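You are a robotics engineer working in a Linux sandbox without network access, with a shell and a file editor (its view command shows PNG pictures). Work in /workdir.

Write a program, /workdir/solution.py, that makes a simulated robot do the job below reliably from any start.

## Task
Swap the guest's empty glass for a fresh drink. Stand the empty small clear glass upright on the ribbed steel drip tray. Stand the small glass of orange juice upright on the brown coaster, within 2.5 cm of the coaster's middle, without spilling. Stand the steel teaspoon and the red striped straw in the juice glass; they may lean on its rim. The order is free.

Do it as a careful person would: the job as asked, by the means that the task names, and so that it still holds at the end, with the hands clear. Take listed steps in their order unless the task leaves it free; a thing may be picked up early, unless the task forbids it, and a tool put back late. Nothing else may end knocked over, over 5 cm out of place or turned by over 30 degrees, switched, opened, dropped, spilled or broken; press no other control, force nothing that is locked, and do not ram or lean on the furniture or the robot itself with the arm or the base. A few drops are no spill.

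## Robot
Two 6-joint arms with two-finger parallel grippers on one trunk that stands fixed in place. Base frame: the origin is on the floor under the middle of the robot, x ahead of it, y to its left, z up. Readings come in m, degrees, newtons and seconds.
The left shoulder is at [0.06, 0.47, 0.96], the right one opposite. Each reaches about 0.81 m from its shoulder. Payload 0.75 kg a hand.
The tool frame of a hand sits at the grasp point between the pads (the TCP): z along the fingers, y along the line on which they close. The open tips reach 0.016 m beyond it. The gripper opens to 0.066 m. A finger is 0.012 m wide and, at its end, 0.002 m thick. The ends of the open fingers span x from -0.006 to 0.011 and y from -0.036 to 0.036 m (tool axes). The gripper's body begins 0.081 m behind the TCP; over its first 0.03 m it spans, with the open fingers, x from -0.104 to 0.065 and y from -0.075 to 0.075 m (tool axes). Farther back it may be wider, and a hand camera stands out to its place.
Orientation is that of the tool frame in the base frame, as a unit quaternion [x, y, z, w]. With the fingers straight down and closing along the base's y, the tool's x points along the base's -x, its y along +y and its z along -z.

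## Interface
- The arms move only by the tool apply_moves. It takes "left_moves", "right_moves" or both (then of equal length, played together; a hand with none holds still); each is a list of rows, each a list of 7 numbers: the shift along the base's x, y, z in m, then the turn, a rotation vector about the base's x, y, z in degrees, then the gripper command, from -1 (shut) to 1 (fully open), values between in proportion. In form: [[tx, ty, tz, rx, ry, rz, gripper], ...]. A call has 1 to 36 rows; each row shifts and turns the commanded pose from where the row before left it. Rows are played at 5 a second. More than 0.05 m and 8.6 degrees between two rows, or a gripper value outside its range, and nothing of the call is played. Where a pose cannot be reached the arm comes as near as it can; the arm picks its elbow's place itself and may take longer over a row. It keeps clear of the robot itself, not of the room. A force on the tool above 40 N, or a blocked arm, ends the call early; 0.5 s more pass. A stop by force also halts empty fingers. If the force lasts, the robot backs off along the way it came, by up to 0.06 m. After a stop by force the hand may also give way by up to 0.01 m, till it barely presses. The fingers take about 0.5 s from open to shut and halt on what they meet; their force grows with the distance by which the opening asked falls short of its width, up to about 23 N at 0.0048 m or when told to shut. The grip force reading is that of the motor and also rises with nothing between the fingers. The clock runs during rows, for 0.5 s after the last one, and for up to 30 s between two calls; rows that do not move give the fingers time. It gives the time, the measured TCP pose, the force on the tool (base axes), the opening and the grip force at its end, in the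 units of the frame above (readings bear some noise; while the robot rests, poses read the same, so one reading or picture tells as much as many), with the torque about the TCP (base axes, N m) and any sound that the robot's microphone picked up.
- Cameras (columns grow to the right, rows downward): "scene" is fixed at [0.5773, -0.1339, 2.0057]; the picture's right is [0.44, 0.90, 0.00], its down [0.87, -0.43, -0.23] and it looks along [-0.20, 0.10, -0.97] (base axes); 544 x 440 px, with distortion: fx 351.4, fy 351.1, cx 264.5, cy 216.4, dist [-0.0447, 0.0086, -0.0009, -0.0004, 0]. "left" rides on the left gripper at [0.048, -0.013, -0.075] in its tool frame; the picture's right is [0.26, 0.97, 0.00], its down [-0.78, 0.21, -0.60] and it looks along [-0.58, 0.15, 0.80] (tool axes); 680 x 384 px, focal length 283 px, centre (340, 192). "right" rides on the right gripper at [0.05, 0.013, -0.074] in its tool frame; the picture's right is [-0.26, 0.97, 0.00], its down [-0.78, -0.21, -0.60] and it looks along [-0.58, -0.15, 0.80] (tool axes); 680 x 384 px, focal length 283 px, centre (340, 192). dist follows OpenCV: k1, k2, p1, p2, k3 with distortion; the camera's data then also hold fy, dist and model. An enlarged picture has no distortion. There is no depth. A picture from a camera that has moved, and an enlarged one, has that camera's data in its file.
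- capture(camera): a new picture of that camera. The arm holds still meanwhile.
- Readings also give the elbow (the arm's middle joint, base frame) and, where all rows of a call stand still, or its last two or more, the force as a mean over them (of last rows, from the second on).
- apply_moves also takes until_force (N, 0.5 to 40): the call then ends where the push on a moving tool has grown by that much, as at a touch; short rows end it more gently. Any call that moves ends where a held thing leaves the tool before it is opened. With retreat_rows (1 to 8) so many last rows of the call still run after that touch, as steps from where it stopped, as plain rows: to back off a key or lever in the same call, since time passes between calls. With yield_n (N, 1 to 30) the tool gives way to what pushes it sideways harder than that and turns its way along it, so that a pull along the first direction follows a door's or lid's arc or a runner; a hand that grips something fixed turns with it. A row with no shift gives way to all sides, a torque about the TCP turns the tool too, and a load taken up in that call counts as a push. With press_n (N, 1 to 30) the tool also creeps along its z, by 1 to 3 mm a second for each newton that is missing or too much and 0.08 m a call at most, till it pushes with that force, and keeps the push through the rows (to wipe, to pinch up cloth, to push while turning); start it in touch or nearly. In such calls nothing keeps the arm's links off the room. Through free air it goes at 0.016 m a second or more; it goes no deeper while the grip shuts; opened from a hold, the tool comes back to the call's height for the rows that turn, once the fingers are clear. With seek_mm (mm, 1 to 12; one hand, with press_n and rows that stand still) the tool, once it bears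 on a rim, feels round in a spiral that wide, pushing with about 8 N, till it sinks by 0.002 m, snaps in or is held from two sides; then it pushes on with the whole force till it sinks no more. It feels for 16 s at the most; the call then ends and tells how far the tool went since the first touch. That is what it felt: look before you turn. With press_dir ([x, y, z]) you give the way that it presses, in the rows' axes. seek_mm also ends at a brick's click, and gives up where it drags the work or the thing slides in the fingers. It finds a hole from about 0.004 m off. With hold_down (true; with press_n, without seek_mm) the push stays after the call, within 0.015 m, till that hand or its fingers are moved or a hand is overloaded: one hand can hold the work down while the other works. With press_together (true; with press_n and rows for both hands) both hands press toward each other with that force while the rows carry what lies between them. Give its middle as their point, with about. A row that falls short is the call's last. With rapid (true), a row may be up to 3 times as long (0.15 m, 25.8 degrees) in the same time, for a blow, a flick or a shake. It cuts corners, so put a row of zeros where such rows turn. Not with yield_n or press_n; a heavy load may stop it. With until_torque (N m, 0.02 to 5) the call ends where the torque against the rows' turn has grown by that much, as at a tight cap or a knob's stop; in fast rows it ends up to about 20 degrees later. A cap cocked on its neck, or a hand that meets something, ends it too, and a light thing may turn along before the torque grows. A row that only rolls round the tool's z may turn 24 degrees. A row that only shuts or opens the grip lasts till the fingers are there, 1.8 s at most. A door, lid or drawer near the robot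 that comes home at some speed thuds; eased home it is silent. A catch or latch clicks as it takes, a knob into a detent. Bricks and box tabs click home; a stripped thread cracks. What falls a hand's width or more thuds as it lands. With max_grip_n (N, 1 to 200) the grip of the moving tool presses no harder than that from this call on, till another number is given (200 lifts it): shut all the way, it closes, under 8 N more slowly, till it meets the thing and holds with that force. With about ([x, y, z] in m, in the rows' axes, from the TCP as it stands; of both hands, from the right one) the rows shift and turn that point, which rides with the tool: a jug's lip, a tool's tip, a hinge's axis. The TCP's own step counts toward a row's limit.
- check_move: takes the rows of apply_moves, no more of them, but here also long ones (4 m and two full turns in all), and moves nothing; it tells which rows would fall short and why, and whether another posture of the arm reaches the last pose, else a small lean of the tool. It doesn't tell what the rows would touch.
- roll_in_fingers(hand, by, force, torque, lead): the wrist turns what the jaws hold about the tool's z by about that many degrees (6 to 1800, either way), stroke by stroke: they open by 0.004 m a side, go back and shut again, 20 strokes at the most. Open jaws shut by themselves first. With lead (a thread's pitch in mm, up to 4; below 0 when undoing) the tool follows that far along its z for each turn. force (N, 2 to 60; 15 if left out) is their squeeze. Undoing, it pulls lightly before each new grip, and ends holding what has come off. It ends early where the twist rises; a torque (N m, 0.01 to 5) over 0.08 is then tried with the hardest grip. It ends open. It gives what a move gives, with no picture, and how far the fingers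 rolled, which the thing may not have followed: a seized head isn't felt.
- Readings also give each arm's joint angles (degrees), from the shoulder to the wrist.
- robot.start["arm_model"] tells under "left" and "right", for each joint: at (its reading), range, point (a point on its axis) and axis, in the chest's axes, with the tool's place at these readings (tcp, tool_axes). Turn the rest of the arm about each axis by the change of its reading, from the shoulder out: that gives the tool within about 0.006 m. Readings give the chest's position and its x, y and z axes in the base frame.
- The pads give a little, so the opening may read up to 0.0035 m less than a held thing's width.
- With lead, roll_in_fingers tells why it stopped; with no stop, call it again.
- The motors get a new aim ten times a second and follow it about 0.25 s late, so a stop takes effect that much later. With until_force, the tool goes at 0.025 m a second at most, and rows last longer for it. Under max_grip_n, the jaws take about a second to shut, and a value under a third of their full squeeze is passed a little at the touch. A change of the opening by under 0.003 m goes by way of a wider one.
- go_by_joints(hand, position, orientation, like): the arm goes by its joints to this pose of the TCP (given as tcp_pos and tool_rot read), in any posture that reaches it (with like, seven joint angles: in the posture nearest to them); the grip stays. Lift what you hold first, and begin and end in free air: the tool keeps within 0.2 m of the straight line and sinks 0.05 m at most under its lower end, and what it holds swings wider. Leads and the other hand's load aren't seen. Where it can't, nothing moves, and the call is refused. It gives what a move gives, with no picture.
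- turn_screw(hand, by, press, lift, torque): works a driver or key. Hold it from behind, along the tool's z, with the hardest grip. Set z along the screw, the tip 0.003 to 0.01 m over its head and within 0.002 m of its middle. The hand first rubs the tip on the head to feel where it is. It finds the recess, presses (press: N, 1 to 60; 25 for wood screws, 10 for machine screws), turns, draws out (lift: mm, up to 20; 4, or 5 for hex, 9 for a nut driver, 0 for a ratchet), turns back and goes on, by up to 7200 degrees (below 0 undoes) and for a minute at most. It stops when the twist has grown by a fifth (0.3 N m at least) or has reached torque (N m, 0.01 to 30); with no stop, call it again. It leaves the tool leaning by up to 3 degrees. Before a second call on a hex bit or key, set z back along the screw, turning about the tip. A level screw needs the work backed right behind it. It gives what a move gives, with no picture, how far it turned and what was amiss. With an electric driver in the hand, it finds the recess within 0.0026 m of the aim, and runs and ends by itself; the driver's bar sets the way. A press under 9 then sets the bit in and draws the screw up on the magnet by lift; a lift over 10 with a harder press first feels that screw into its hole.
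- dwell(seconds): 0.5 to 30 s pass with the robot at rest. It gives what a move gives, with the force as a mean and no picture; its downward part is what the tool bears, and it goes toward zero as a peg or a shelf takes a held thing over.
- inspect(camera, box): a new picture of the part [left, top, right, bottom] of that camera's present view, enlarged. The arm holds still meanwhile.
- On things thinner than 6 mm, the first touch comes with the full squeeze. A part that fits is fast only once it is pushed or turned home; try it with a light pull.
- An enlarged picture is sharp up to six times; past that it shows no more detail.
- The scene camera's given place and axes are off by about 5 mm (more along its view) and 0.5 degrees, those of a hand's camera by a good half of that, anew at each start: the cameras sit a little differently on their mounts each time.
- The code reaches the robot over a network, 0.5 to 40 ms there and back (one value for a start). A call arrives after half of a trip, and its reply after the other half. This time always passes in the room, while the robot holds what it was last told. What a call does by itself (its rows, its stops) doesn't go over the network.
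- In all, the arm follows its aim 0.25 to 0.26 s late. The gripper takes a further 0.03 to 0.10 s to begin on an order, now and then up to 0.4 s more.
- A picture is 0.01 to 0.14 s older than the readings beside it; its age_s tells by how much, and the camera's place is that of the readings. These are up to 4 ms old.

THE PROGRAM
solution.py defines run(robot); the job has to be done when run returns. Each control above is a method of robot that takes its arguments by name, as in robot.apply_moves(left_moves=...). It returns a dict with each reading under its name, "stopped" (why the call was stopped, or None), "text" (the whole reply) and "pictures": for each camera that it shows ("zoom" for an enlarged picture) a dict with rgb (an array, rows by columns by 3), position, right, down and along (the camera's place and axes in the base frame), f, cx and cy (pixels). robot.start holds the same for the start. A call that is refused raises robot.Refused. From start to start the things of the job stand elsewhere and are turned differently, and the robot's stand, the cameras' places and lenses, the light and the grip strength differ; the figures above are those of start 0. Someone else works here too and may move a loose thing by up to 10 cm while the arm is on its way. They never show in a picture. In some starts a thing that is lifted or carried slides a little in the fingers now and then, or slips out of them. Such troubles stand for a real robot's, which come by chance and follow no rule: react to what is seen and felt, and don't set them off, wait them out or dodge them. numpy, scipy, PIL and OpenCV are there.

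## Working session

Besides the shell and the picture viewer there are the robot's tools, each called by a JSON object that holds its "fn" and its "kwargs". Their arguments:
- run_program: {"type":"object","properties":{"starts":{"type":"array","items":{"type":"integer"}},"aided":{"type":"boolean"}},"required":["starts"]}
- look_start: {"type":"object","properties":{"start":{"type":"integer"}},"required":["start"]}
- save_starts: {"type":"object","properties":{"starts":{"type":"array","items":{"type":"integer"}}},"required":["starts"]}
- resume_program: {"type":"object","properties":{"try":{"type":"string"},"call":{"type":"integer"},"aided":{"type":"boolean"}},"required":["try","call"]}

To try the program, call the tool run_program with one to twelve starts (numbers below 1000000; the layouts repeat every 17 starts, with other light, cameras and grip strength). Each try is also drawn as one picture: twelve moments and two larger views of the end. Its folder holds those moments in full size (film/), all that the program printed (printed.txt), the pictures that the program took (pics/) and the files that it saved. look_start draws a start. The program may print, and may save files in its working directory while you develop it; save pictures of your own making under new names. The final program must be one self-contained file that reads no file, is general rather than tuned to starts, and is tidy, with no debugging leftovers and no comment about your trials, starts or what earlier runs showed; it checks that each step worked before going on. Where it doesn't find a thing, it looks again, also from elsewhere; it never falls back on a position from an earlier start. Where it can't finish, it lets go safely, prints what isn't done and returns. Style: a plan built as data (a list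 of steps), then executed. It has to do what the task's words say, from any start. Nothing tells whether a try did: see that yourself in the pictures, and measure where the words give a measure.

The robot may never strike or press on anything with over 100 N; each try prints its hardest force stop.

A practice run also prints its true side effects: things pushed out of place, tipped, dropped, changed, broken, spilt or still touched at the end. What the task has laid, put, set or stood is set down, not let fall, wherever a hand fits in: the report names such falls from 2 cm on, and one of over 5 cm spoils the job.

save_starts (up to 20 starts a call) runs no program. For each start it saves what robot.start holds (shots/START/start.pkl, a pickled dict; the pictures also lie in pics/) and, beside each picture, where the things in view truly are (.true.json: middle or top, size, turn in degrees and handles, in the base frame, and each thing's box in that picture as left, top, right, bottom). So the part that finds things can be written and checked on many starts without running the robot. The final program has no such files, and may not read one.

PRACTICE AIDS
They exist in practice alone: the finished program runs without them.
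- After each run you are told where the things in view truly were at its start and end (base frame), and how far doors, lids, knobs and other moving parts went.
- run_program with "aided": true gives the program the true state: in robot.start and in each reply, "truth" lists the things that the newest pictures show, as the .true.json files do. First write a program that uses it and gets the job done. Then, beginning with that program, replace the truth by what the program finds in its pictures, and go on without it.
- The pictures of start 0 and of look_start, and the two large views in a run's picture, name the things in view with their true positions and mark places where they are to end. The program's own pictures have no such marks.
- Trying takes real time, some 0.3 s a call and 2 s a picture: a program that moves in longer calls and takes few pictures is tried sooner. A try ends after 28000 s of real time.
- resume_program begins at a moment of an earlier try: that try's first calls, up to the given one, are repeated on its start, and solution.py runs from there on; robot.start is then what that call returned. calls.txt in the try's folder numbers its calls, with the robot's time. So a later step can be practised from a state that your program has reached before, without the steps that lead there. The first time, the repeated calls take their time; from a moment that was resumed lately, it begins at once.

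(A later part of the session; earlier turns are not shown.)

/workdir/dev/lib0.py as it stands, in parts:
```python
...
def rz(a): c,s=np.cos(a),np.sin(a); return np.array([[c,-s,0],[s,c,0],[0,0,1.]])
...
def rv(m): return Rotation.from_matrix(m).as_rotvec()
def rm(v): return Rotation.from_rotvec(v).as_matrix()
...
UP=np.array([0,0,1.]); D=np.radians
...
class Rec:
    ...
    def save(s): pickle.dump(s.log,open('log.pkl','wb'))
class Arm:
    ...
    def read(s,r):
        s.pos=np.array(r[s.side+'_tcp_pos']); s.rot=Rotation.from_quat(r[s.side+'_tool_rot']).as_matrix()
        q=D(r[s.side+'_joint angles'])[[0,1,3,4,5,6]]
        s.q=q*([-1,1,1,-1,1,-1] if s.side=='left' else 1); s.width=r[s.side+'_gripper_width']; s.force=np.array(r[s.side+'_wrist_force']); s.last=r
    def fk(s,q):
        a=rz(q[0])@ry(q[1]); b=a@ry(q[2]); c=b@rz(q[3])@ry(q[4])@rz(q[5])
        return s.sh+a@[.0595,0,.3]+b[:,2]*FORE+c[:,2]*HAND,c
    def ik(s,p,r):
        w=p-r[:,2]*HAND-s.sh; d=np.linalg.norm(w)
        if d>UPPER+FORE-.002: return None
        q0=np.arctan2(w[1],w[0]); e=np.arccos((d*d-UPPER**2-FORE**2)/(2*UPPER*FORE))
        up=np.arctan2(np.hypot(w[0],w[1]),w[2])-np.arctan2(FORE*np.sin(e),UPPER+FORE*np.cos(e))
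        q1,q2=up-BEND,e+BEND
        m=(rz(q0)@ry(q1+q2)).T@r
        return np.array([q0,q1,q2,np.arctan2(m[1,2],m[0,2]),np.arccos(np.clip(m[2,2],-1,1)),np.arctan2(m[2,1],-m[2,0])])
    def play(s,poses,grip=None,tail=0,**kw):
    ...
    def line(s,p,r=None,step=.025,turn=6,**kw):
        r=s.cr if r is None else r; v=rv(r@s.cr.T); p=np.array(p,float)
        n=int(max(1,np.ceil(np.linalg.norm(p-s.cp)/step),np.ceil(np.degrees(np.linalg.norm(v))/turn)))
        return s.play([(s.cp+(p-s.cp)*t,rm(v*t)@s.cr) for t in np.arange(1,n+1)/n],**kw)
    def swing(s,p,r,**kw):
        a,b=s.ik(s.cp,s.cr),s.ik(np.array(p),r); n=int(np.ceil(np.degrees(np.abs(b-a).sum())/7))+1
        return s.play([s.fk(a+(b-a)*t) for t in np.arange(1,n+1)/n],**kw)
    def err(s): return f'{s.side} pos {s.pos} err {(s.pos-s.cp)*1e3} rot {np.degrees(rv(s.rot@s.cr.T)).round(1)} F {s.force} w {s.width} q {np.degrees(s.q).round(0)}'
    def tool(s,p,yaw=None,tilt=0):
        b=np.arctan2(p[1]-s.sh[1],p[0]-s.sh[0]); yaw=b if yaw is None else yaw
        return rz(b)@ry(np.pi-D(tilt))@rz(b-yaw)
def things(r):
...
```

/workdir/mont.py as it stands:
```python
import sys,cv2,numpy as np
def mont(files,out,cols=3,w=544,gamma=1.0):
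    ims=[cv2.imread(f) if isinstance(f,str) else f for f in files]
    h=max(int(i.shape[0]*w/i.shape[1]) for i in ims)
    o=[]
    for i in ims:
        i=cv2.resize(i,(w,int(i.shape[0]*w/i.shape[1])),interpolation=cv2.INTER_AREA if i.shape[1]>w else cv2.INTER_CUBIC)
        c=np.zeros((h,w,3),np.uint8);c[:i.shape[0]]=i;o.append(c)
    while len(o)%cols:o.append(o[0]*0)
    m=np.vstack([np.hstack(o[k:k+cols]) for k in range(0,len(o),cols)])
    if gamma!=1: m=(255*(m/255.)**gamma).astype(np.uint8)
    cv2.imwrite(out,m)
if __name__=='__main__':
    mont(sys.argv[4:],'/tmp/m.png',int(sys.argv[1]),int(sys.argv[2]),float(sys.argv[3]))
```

View /tmp/m.png

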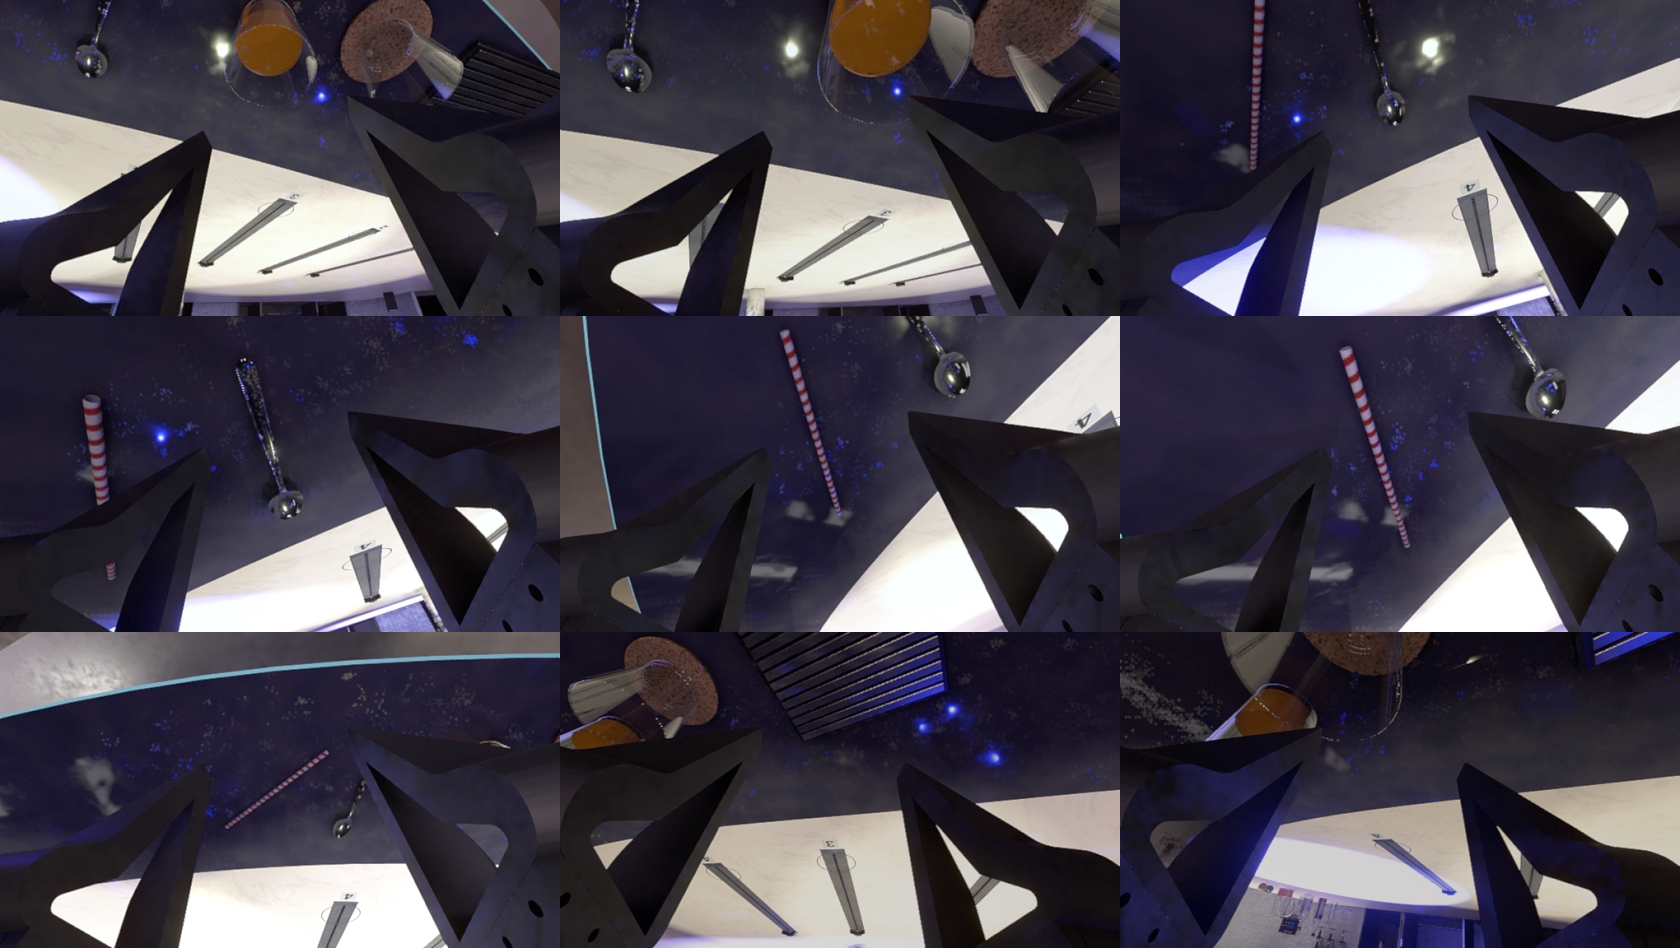

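```bash
cd /workdir; cat > dev/ov.py <<'E'
import sys,pickle,cv2,numpy as np
sys.path.insert(0,'/workdir');sys.path.insert(0,'/workdir/dev')
from lib0 import *
from mont import mont
def proj(p,P):
    d=np.atleast_2d(P)-p['position']; z=np.maximum(d@p['along'],1e-3)
    return np.c_[p['cx']+p['f']*(d@p['right'])/z,p['cy']+p['f']*(d@p['down'])/z]
def circ(c,r,z,n=48):
    a=np.linspace(0,2*np.pi,n); return np.c_[c[0]+r*np.cos(a),c[1]+r*np.sin(a),z+0*a]
def curves(T):
    o=[]
    for n,t in T.items():
        c=np.array(t['centre']);a=D(t['yaw']);u=np.array([np.cos(a),np.sin(a),0]);v=np.cross(UP,u)
        if n in('empty','juice'):
            o+=[circ(c,.038,t['foot_top_z'][1]),circ(c,.028,t['foot_top_z'][0])]
        elif n=='coaster': o.append(circ(c,.05,.906))
        elif n=='steel drip tray': o.append(np.array([c+u*i*.08+v*j*.095+UP*.005 for i,j in[(1,1),(1,-1),(-1,-1),(-1,1),(1,1)]]))
        else: o.append(np.array([c-u*t['size'][0]/2,c+u*t['size'][0]/2]))
    return o
def draw(p,cs,col=(0,255,0),im=None):
    if im is None: im=np.ascontiguousarray((255*(p['rgb'][:,:,::-1]/255.)**.7).astype(np.uint8))
    for c in cs: cv2.polylines(im,[np.clip(proj(p,c)*16,-1e6,1e6).astype(np.int32)],False,col,1,cv2.LINE_AA,4)
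    return im
if __name__=='__main__':
    log=pickle.load(open(sys.argv[1],'rb'));T=things(log[0][2]);ims=[]
    for n,k,r in log[1:]:
        for c,p in r.get('pictures',{}).items(): ims.append(draw(p,curves(T)))
    mont([ims[int(i)] for i in sys.argv[2:]],'/tmp/m.png',3,560)
E
python3 dev/ov.py runs/003_start15/log.pkl 0 1 2 3 4 5 6 7 8 9 10
```

```text
(no output)
```

View /tmp/m.png

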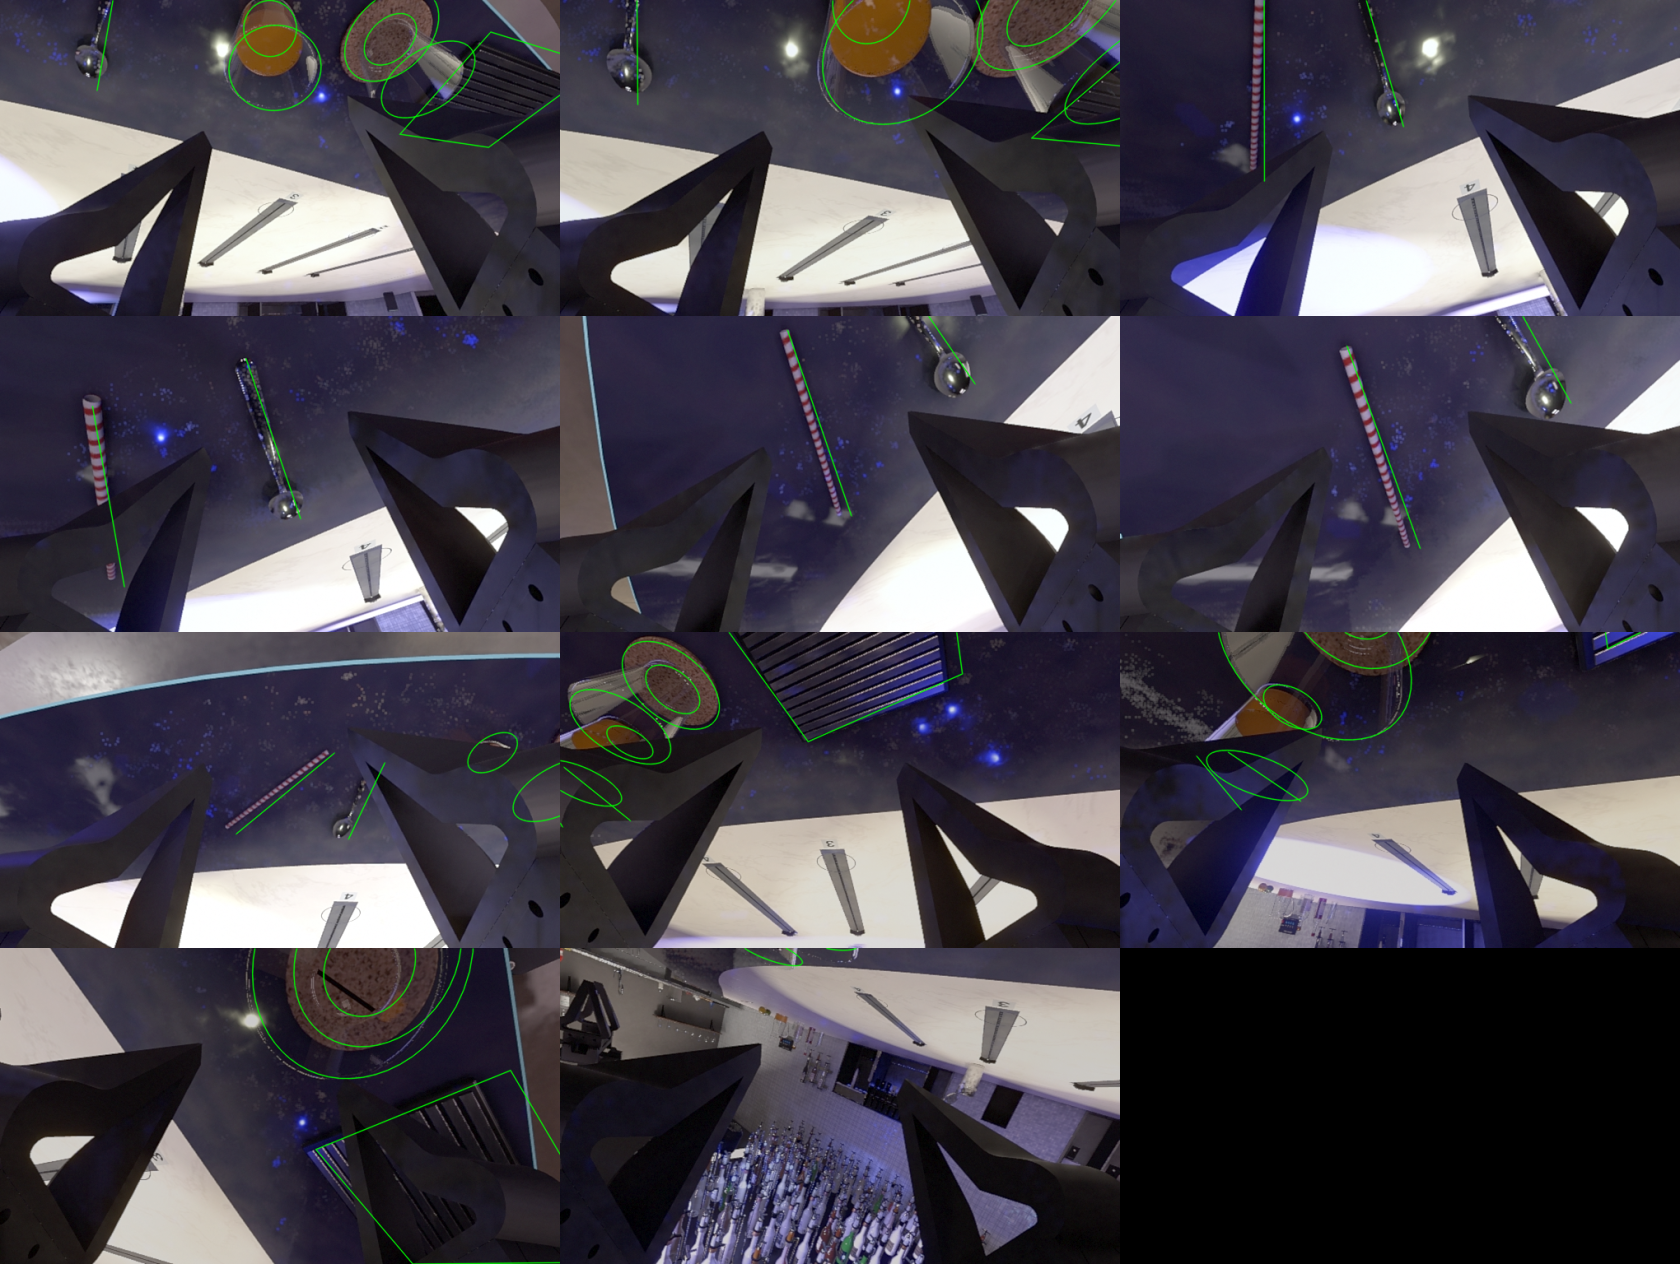

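```bash
cd /workdir; cat > dev/jerr.py <<'E'
import sys,pickle
sys.path.insert(0,'/workdir/dev')
from lib0 import *
log=pickle.load(open(sys.argv[1],'rb'))
class Rb: start=log[0][2]
A={s:Arm(Rb,s) for s in('left','right')}
np.set_printoptions(precision=2,suppress=True,linewidth=200,formatter={'float':lambda x:f'{x:6.2f}'})
for n,k,r in log[1:]:
    if n!='apply_moves': continue
    for s,a in A.items():
        if s+'_moves' in k:
            qs=[a.ik(a.cp,a.cr)]
            for w in k[s+'_moves']:
                a.cp=a.cp+w[:3];a.cr=rm(D(w[3:6]))@a.cr;qs.append(a.ik(a.cp,a.cr))
            a.read(r); q=a.ik(a.pos,a.rot)
            print(s[0],'q',np.degrees(q[:3]),'mv',np.degrees(qs[-1]-qs[0]),'e',np.degrees(q-qs[-1]))
E
python3 dev/jerr.py runs/003_start15/log.pkl
```

```text
r q [ 37.45  24.46  48.66] mv [-11.86  22.19 -32.25  -0.05  -5.59 -49.39] e [ -0.19  -0.60   1.11   0.78  -0.08  -0.05]
r q [ 33.38  30.01  53.56] mv [ -3.98   5.54   5.48   0.00 -11.02   0.00] e [ -0.28  -0.60   0.54   1.07  -0.00  -0.55]
r q [ 33.30  31.00  48.94] mv [  0.00   0.89  -5.37  -0.00   4.48  -0.00] e [ -0.36  -0.50   1.28   1.02  -0.58  -0.42]
r q [ 33.26  30.96  53.17] mv [  0.00  -0.89   5.37   0.00  -4.48   0.00] e [ -0.40   0.35   0.15   1.07   0.18  -0.64]
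r q [ 33.23  31.17  48.73] mv [  0.00   0.89  -5.37  -0.00   4.48  -0.00] e [ -0.43  -0.33   1.07   1.05  -0.54  -0.59]
r q [ 33.23  31.20  52.99] mv [  0.00  -0.89   5.37   0.00  -4.48   0.00] e [ -0.43   0.59  -0.03   1.03   0.38  -0.63]
r q [ 33.24  31.31  48.94] mv [  0.00   0.89  -5.37  -0.00   4.48  -0.00] e [ -0.42  -0.19   1.28   1.04  -0.52  -0.59]
r q [ 33.25  31.26  53.06] mv [  0.00  -0.89   5.37   0.00  -4.48   0.00] e [ -0.41   0.65   0.03   1.01   0.25  -0.50]
r q [ 21.04  22.00  64.30] mv [-12.65  -9.62   9.98   0.00  -0.36  34.01] e [  0.03   1.01   1.30   0.23  -0.87  -0.38]
r q [ 22.29  19.37  88.24] mv [  1.46  -2.75  24.50  -0.00 -26.75   1.46] e [ -0.19   1.14   0.73   0.22  -0.21  -0.37]
r q [ 14.34  11.94  85.72] mv [ -8.41  -7.48  -3.01  -0.00  15.49  26.59] e [  0.27   1.18   1.23  -0.30  -0.62  -0.15]
r q [ 14.31  12.46  94.66] mv [  0.00   2.68   9.89   0.00 -12.57   0.00] e [  0.24  -0.97   0.27  -0.19   0.03  -0.04]
r q [ 11.27  -0.66  84.72] mv [ -2.43 -15.32  -9.81   0.00  40.13 -62.07] e [ -0.36   1.23   0.15   0.86   0.26   0.35]
l q [-33.54  23.04  49.89] mv [-63.81  20.73 -33.52  -0.04   0.69 -30.33] e [ -0.17  -0.35   0.77   0.40  -0.38  -0.33]
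l q [-46.60  45.50  27.97] mv [-13.31  21.86 -21.07   0.00 -15.79  -0.00] e [  0.08   0.26  -0.08   0.50   0.37  -0.15]
l q [-46.98  49.40  22.41] mv [  0.00   0.00   0.00  -0.00   0.00 -86.68] e [ -0.30   4.16  -5.64   1.30   3.71  -0.01]
l q [-47.73   6.32  96.94] mv [ -0.59 -40.62  68.91  -0.00 -64.29  69.34] e [ -0.46   1.70  -0.02   4.28  -0.07  -4.53]
l q [-47.39  -3.97 113.94] mv [ -0.15 -10.15  17.23   0.00 -16.07  17.34] e [  0.03   1.56  -0.24  16.68  -0.15 -16.67]
```

```bash
cd /workdir; cat > dev/e2.py <<'E'
def zoom(robot,p,half):
    sc=robot.start['pictures']['scene']; d=np.array(p)-sc['position']; z=d@sc['along']
    u,v=sc['cx']+sc['f']*(d@sc['right'])/z, sc['cy']+sc['f']*(d@sc['down'])/z; h=half*sc['f']/z
    return robot.inspect(camera='scene',box=[int(max(0,u-h*1.236)),int(max(0,v-h)),int(min(544,u+h*1.236)),int(min(440,v+h))])
def run(robot):
    robot=Rec(robot); T=things(robot.start); rng=np.random.default_rng(1)
    try:
        L,R=Arm(robot,'left'),Arm(robot,'right')
        for a,sg in((L,1),(R,-1)):
            p=np.array([.45,sg*.3,1.1]); t=20
            for k in range(30):
                s=[.02,.06,.15][k%3]
                while True:
                    p2=p+rng.uniform(-s,s,3)*([1,1,1] if k%2 else [0,0,1]); t2=np.clip(t+(rng.uniform(-15,15) if k%3==2 else 0),0,40)
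                    q=a.ik(p2,a.tool(p2,None,t2))
                    if .35<p2[0]<.7 and .12<sg*p2[1]<.6 and 1.05<p2[2]<1.2 and q is not None and q[2]>D(35): break
                p,t=p2,t2
                a.line(p,a.tool(p,None,t))
                if k%5==0: a.play([],tail=3)
        if abs(T['juice']['centre'][0]-.501)<.002:
            p=np.array([.76,-.3,1.17]); R.swing(p,R.tool(p,None,70)); 
            R.line(p,R.tool(p,None,70)); zoom(robot,p-R.cr[:,2]*.08,.15)
            R.swing(p,R.cr@rz(D(-90))); zoom(robot,p-R.cr[:,2]*.08,.15)
            R.play([],grip=-1,tail=4); robot.capture(camera='right'); print(R.err())
            R.play([],grip=0,tail=4); robot.capture(camera='right'); print(R.err())
    finally: robot.save()
E
cat dev/lib0.py dev/e2.py > solution.py
```

```text
(no output)
```

{"fn": "run_program", "kwargs": {"starts": [15,3,40], "aided": true}}

```text
start 15: the program ran to its end; ended at 94 s after 81 calls; force stops 0; side effects: none; picture: runs/004_start15/film.png
truly, at the start (base frame, m): small glass middle [0.46, -0.006, 0.949], turned -90.0 degrees; steel drip tray middle [0.473, 0.198, 0.905], turned -171.0 degrees; small glass middle [0.501, -0.133, 0.943], turned 121.0 degrees; coaster middle [0.46, -0.006, 0.903], turned -90.0 degrees; teaspoon middle [0.569, -0.286, 0.907], turned -13.0 degrees; small glass top [0.501, -0.133, 0.908], turned 121.0 degrees; paper straw middle [0.551, -0.407, 0.903], turned -48.0 degrees
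truly, at the end (base frame, m): small glass middle [0.46, -0.006, 0.949], turned -90.0 degrees; steel drip tray middle [0.473, 0.198, 0.905], turned -171.0 degrees; small glass middle [0.501, -0.133, 0.943], turned 121.0 degrees; coaster middle [0.46, -0.006, 0.903], turned -90.0 degrees; teaspoon middle [0.569, -0.286, 0.907], turned -13.0 degrees; small glass top [0.501, -0.133, 0.908], turned 121.0 degrees; paper straw middle [0.551, -0.407, 0.903], turned -48.0 degrees
right pos [ 0.7624 -0.3007  1.1639] err [ 2.4 -0.7 -6.1] rot [-0.4  2.   0.7] F [-11.2  -2.6  -2.4] w 0.0 q [ 13.  49.  15.   1.  48. -91.]
right pos [ 0.7681 -0.2992  1.1417] err [  8.1   0.8 -28.3] rot [-0.6  3.4  0.6] F [20.2  4.5  4.8] w 0.033 q [ 13.  49.  19.   1.  45. -91.]

start 3: the program ran to its end; ended at 78 s after 72 calls; force stops 0; side effects: none; picture: runs/004_start3/film.png
truly, at the start (base frame, m): small glass middle [0.41, 0.264, 0.949], turned -90.0 degrees; steel drip tray middle [0.449, 0.495, 0.905], turned 136.0 degrees; small glass middle [0.395, 0.162, 0.943], turned -106.0 degrees; coaster middle [0.41, 0.264, 0.903], turned -90.0 degrees; teaspoon middle [0.472, -0.003, 0.907], turned 37.0 degrees; small glass top [0.395, 0.162, 0.908], turned -106.0 degrees; paper straw middle [0.495, -0.137, 0.903], turned -5.0 degrees
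truly, at the end (base frame, m): small glass middle [0.41, 0.264, 0.949], turned -90.0 degrees; steel drip tray middle [0.449, 0.495, 0.905], turned 136.0 degrees; small glass middle [0.395, 0.162, 0.943], turned -106.0 degrees; coaster middle [0.41, 0.264, 0.903], turned -90.0 degrees; teaspoon middle [0.472, -0.003, 0.907], turned 37.0 degrees; small glass top [0.395, 0.162, 0.908], turned -106.0 degrees; paper straw middle [0.495, -0.137, 0.903], turned -5.0 degrees

start 40: the program ran to its end; ended at 79 s after 72 calls; force stops 0; side effects: none; picture: runs/004_start40/film.png
truly, at the start (base frame, m): small glass middle [0.46, 0.093, 0.949], turned -90.0 degrees; steel drip tray middle [0.487, 0.337, 0.905], turned -114.0 degrees; small glass middle [0.416, -0.064, 0.943], turned -106.0 degrees; coaster middle [0.46, 0.093, 0.903], turned -90.0 degrees; teaspoon middle [0.517, -0.194, 0.907], turned 34.0 degrees; small glass top [0.416, -0.064, 0.908], turned -106.0 degrees; paper straw middle [0.511, -0.33, 0.903], turned 24.0 degrees
truly, at the end (base frame, m): small glass middle [0.46, 0.093, 0.949], turned -90.0 degrees; steel drip tray middle [0.487, 0.337, 0.905], turned -114.0 degrees; small glass middle [0.416, -0.064, 0.943], turned -106.0 degrees; coaster middle [0.46, 0.093, 0.903], turned -90.0 degrees; teaspoon middle [0.517, -0.194, 0.907], turned 34.0 degrees; small glass top [0.416, -0.064, 0.908], turned -106.0 degrees; paper straw middle [0.511, -0.33, 0.903], turned 24.0 degrees
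```

```bash
cd /workdir; python3 dev/jerr.py runs/004_start3/log.pkl | sed -n '1,24p;40,56p'; python3 dev/jerr.py runs/004_start15/log.pkl | tail -6;  python3 mont.py 2 680 0.7 $(ls runs/004_start15/pics/*.png | grep -v 000_ )
```

```text
l q [-23.66  -0.56  88.30] mv [  2.00  12.61  -9.45  -0.11 -23.72  25.43] e [ -0.11  -0.15   0.43  -0.12   0.27  -0.23]
l q [-23.49  -0.67  88.48] mv [  0.00   0.00   0.00   0.00   0.00   0.00] e [  0.06  -0.26   0.61  -0.51  -0.10   0.13]
l q [-23.33  10.70  75.85] mv [  0.10  11.52 -13.11  -0.00   1.59   0.00] e [  0.12  -0.41   1.08  -0.56  -0.42   0.29]
l q [-23.40  22.82  52.83] mv [ -0.00  12.37 -23.50  -0.00  25.30   0.00] e [  0.06  -0.65   1.56  -0.45  -0.91   0.21]
l q [-22.86  24.84  50.96] mv [  0.63   1.97  -1.84   0.00  -0.13   0.00] e [ -0.04  -0.61   1.53  -0.43  -0.55   0.14]
l q [-22.85  24.99  51.34] mv [  0.00  -0.41   1.77  -0.00  -1.36   0.00] e [ -0.02  -0.04   0.14  -0.45  -0.21   0.05]
l q [ -8.12   0.80  85.77] mv [ 14.73 -25.58  34.89  -0.00  -3.48   0.00] e [ -0.03   1.35  -0.32  -0.51  -0.26   0.11]
l q [ -7.99   0.72  85.91] mv [  0.00   0.00   0.00   0.00   0.00   0.00] e [  0.10   1.27  -0.18  -0.52  -0.20   0.12]
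l q [ -8.04   0.69  85.74] mv [  0.00   0.08  -0.96  -0.00   0.88  -0.00] e [  0.05   1.17   0.61  -0.46  -0.20   0.07]
l q [-14.31  11.26  69.51] mv [ -6.58  12.38 -16.74  -0.00   4.36  -0.00] e [  0.36  -0.64   1.12  -0.35  -0.52  -0.12]
l q [-14.41   7.74  69.20] mv [  0.00  -6.10   0.66   0.00  -5.14   0.00] e [  0.26   1.94   0.14  -0.35   0.24   0.05]
l q [-15.36   7.79  64.19] mv [ -1.13   2.24  -5.70  -0.00   3.46   0.00] e [  0.45  -0.25   0.83  -0.46  -0.48   0.12]
l q [-15.43  10.79  53.66] mv [  0.00   2.96 -10.38  -0.00   7.43  -0.00] e [  0.37  -0.21   0.68  -0.46  -0.37  -0.02]
l q [-15.41  10.86  53.41] mv [  0.00   0.00   0.00   0.00   0.00   0.00] e [  0.40  -0.14   0.43  -0.46  -0.19   0.01]
l q [ -4.44  -7.20  94.11] mv [ 11.39 -19.39  41.57   0.00 -11.60  -0.00] e [ -0.02   1.20  -0.44  -0.26   0.16   0.13]
l q [ -4.28  -7.29  92.27] mv [  0.00   0.26  -3.17   0.00   2.90  -0.00] e [  0.14   0.85   0.88  -0.28  -0.48   0.16]
l q [  0.45  -3.88  79.13] mv [  4.79   4.66 -12.96   0.00   8.30   0.00] e [  0.08  -0.40   0.70  -0.47  -0.41   0.10]
l q [  0.47  -5.51  74.70] mv [  0.00  -3.60  -3.92   0.00  -1.63   0.00] e [  0.10   1.56   0.19  -0.41   0.40   0.24]
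l q [ -1.52  -3.90  71.16] mv [ -2.31   3.63  -3.90  -0.00   0.27  -0.00] e [  0.41  -0.46   0.56  -0.37  -0.01   0.20]
l q [ -1.59  -3.74  70.90] mv [  0.00   0.00   0.00   0.00   0.00   0.00] e [  0.34  -0.30   0.30  -0.36   0.09   0.13]
l q [ -1.75  -2.85  67.83] mv [  0.00   0.97  -3.37   0.00   2.40  -0.00] e [  0.18  -0.37   0.60  -0.35  -0.25   0.08]
l q [  4.37  10.36  67.85] mv [  6.40  13.19  -0.22   0.00 -21.02   0.00] e [ -0.10  -0.35   0.83  -0.43   0.06   0.17]
l q [  4.44  10.65  70.75] mv [  0.00  -0.70   4.36  -0.00  -3.66  -0.00] e [ -0.03   0.63  -0.63  -0.44   0.42   0.15]
l q [ -0.07  17.36  64.19] mv [ -4.91   7.90  -8.47   0.00   0.57  -0.00] e [  0.38  -0.55   1.28  -0.34  -0.54   0.04]
r q [ 16.10  20.25  34.79] mv [ -0.00   9.51 -24.13   0.00  18.20  -0.00] e [ -0.75   0.77  -2.20   1.56   1.40  -0.04]
r q [ 16.21  17.35  45.71] mv [  0.19  -4.84  11.81   0.00  -6.97  -0.00] e [ -0.83   2.71  -3.09   1.37   2.01  -0.26]
r q [ 16.26  13.95  56.20] mv [  0.00  -2.83   9.48  -0.00  -6.65   0.00] e [ -0.78   2.14  -2.07   1.34   1.57  -0.49]
r q [ 12.24  13.45  74.73] mv [ -4.17   2.16  17.08  -0.00 -31.40   0.00] e [ -0.63  -0.53  -0.63   1.87   1.17  -1.46]
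r q [ 12.23  13.54  74.79] mv [  0.00   0.00   0.00   0.00   0.00   0.00] e [ -0.64  -0.43  -0.58   1.88   1.02  -1.48]
r q [ 12.24  13.77  71.44] mv [  0.00   0.19  -4.09   0.00   3.90  -0.00] e [ -0.64  -0.40   0.17   1.84   0.49  -1.34]
r q [ 17.20  12.64  72.35] mv [  5.31  -3.23   2.14   0.00   1.10  -0.00] e [ -0.99   1.71  -1.06   1.81   0.92  -1.19]
r q [ 17.25   7.90  89.26] mv [  0.00  -4.48  16.73   0.00 -20.07   0.00] e [ -0.94   1.45  -0.87   2.60   1.37  -2.31]
r q [ 17.48   4.30  94.90] mv [  0.45  -3.37   5.32   0.00  -1.94  -0.00] e [ -1.16   1.22  -0.55   2.70   0.78  -2.50]
r q [ 17.63   3.54  89.93] mv [  0.00  -0.61  -5.96  -0.00   6.57  -0.00] e [ -1.01   1.07   0.43   2.48   0.16  -2.24]
r q [ 17.60   3.63  89.59] mv [  0.00   0.00   0.00   0.00   0.00   0.00] e [ -1.03   1.16   0.09   2.53   0.43  -2.39]
r q [ 27.26  17.43  56.28] mv [  9.47  15.13 -32.97   0.00  14.78   0.00] e [ -0.84  -0.17  -0.24   1.70   0.69  -0.85]
r q [ 27.38  17.69  58.17] mv [  0.00  -0.65   2.94   0.00  -2.29   0.00] e [ -0.73   0.74  -1.30   1.64   1.22  -0.89]
r q [ 34.77  15.93  61.66] mv [  7.64  -3.04   3.53   0.00  -0.49  -0.00] e [ -0.97   2.02  -1.33   1.93   1.15  -1.25]
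r q [ 35.00  24.42  41.44] mv [  0.00  10.46 -20.97  -0.00  21.19  -0.00] e [ -0.74   0.05  -0.58   1.67   0.55  -0.68]
r q [ 33.88  24.79  45.83] mv [ -1.28  -1.22   5.00  -0.00  -3.78   0.00] e [ -0.58   1.64  -1.19   1.66   1.04  -0.80]
r q [ 33.83  24.65  46.18] mv [  0.00   0.00   0.00   0.00   0.00   0.00] e [ -0.63   1.51  -0.85   1.52   0.75  -0.76]
r q [ 36.30 -19.08 111.23] mv [  0.00  -4.48  12.78  -0.00 -16.04  -0.00] e [ -0.38   0.96  -0.40   1.48   0.41  -1.27]
r q [ 36.33 -19.08 113.22] mv [ -0.12   1.49   2.05   0.00  -3.54  -0.00] e [ -0.23  -0.53  -0.46   1.33   0.61  -1.28]
r q [ 36.16 -18.92 116.11] mv [  0.00   0.36   2.78  -0.00  -3.14   0.00] e [ -0.40  -0.74  -0.35   1.59   0.58  -1.81]
r q [ 34.70 -14.58 107.56] mv [ -1.33   4.39  -9.75   0.00  13.96  -0.00] e [ -0.53  -0.78   0.85   1.58  -0.49  -1.42]
r q [ 13.34  43.94  26.71] mv [-21.58  57.65 -80.71   0.00 -15.54   0.00] e [ -0.31   0.08   0.70   1.54   0.06  -1.39]
r q [ 13.34  44.01  26.62] mv [  0.00   0.00   0.00  -0.00  -0.00   0.00] e [ -0.31   0.15   0.61   1.30   0.09  -1.17]Traceback (most recent call last):
  File "/workdir/dev/jerr.py", line 16, in <module>
    print(s[0],'q',np.degrees(q[:3]),'mv',np.degrees(qs[-1]-qs[0]),'e',np.degrees(q-qs[-1]))
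                              ~^^^^
TypeError: 'NoneType' object is not subscriptable
```

View /tmp/m.png

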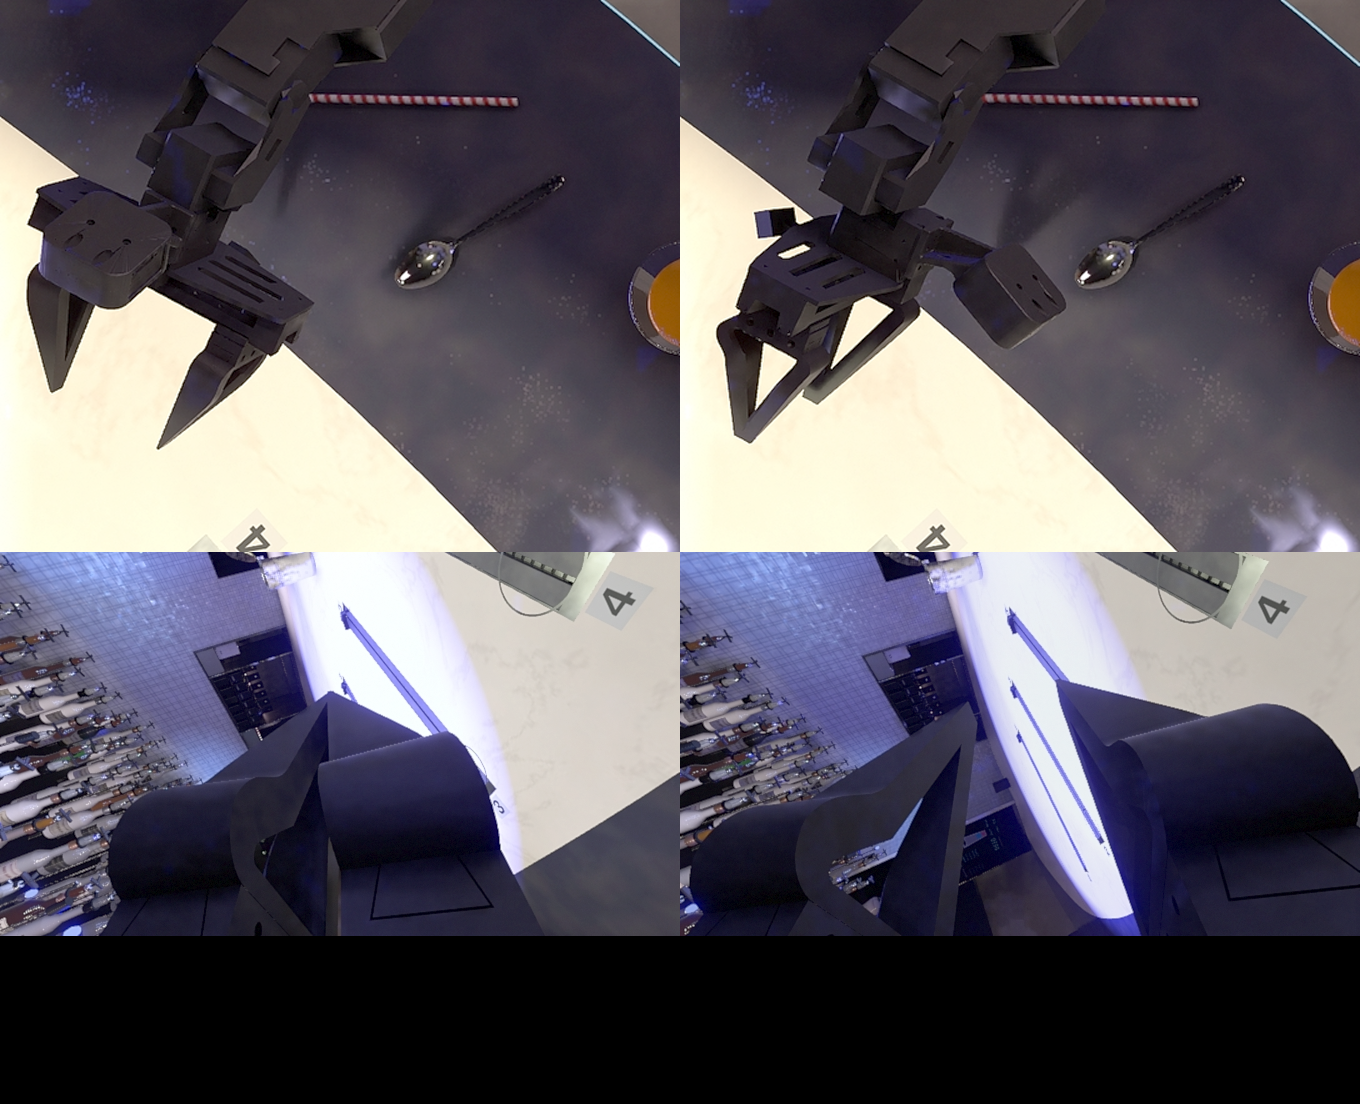

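```bash
cd /workdir; cat > dev/jfit.py <<'E'
import sys,pickle
sys.path.insert(0,'/workdir/dev')
from lib0 import *
from scipy.optimize import least_squares
np.set_printoptions(precision=2,suppress=True,linewidth=200,formatter={'float':lambda x:f'{x:6.2f}'})
for f in sys.argv[1:]:
  log=pickle.load(open(f,'rb'))
  class Rb: start=log[0][2]
  for s in('left','right'):
    a=Arm(Rb,s); calls=[]
    for n,k,r in log[1:73]:
        if n=='apply_moves' and s+'_moves' in k:
            ps=[]
            for w in k[s+'_moves']:
                a.cp=a.cp+w[:3];a.cr=rm(D(w[3:6]))@a.cr;ps.append((a.cp,a.cr))
            a.read(r); calls.append((ps,a.pos,a.rot))
    def res(x,use=True):
        q=None;o=[]
        for ps,p,r in calls:
            for cp,cr in ps:
                c=a.ik(cp+x[:3]*1e-3,rm(D(x[3:6]))@cr)+D([0,x[12],x[13],0,0,0])
                q=c if q is None else np.clip(q,c-D(abs(x[6:12])),c+D(abs(x[6:12])))
            P,R=a.fk(q); o.append(np.r_[(P-p)*1e3,rv(R@r.T)*100])
        return np.array(o[1:])
    x=np.r_[np.zeros(6),.2,.8,.5,.2,.3,.1,0,0]
    sol=least_squares(lambda x:np.r_[res(x).ravel(),x[:3]*.2,x[12:]*2],x,diff_step=1e-2,x_scale=1)
    print(f[-18:],s,'off',sol.x[:6],'band',sol.x[6:12],'sag',sol.x[12:],'\n   rms',res(sol.x).std(0),'max',abs(res(sol.x)).max(0)[:3],'raw',res(x*0).std(0)[:3],res(x*0).mean(0)[:3])
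E
python3 dev/jfit.py runs/004_start*/log.pkl
```

```text
04_start15/log.pkl left off [ -2.50   1.23   7.02   1.00  -0.86  -0.02] band [  0.11   0.91   0.33   0.93   0.21   0.15] sag [  1.57  -0.11] 
   rms [  0.93   1.02   1.84   0.22   0.58   0.28] max [  2.50   2.53   4.22] raw [  2.40   1.01   6.34] [ -0.71   0.98   3.69]
04_start15/log.pkl right off [ -3.55  -1.44   6.73   0.91  -0.35   0.48] band [  0.14   0.98   0.48  -0.00   0.26   0.03] sag [  1.58  -0.12] 
   rms [  0.91   1.08   1.69   0.37   0.37   0.28] max [  2.16   2.36   5.06] raw [  2.76   1.51   7.01] [ -1.15  -1.12   5.48]
004_start3/log.pkl left off [ -1.78  -0.19   7.97  -0.57  -1.21  -0.05] band [  0.19   1.09   0.56   0.14   0.18   0.09] sag [  1.65   0.41] 
   rms [  0.95   0.69   1.29   0.40   0.54   0.17] max [  2.44   1.43   2.97] raw [  2.76   1.34   6.70] [ -0.61  -0.05   6.28]
004_start3/log.pkl right off [ -4.23  -3.37  15.05   1.48  -0.53   0.54] band [  0.13   0.80   0.33  -0.01   0.13   0.04] sag [  1.99  -0.01] 
   rms [  0.92   0.90   1.61   0.32   0.47   0.44] max [  2.44   1.79   4.01] raw [  2.61   1.34   6.57] [ -1.30   0.51   1.64]
04_start40/log.pkl left off [ -2.48  -0.61  11.34   0.42  -1.64  -0.01] band [  0.19   1.04   0.44   0.10   0.16  -0.05] sag [  1.78   0.53] 
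   rms [  1.23   0.89   1.47   0.45   0.66   0.25] max [  3.14   2.63   3.56] raw [  2.71   1.28   6.86] [ -0.20   0.49   4.48]
04_start40/log.pkl right off [ -3.26  -2.79  13.85   1.28  -0.91   0.31] band [  0.13   0.87   0.51   0.00   0.26  -0.00] sag [  2.03   0.33] 
   rms [  0.77   1.44   1.75   0.37   0.45   0.16] max [  2.12   2.81   3.48] raw [  2.53   1.41   6.90] [ -1.74   0.19   5.14]
```

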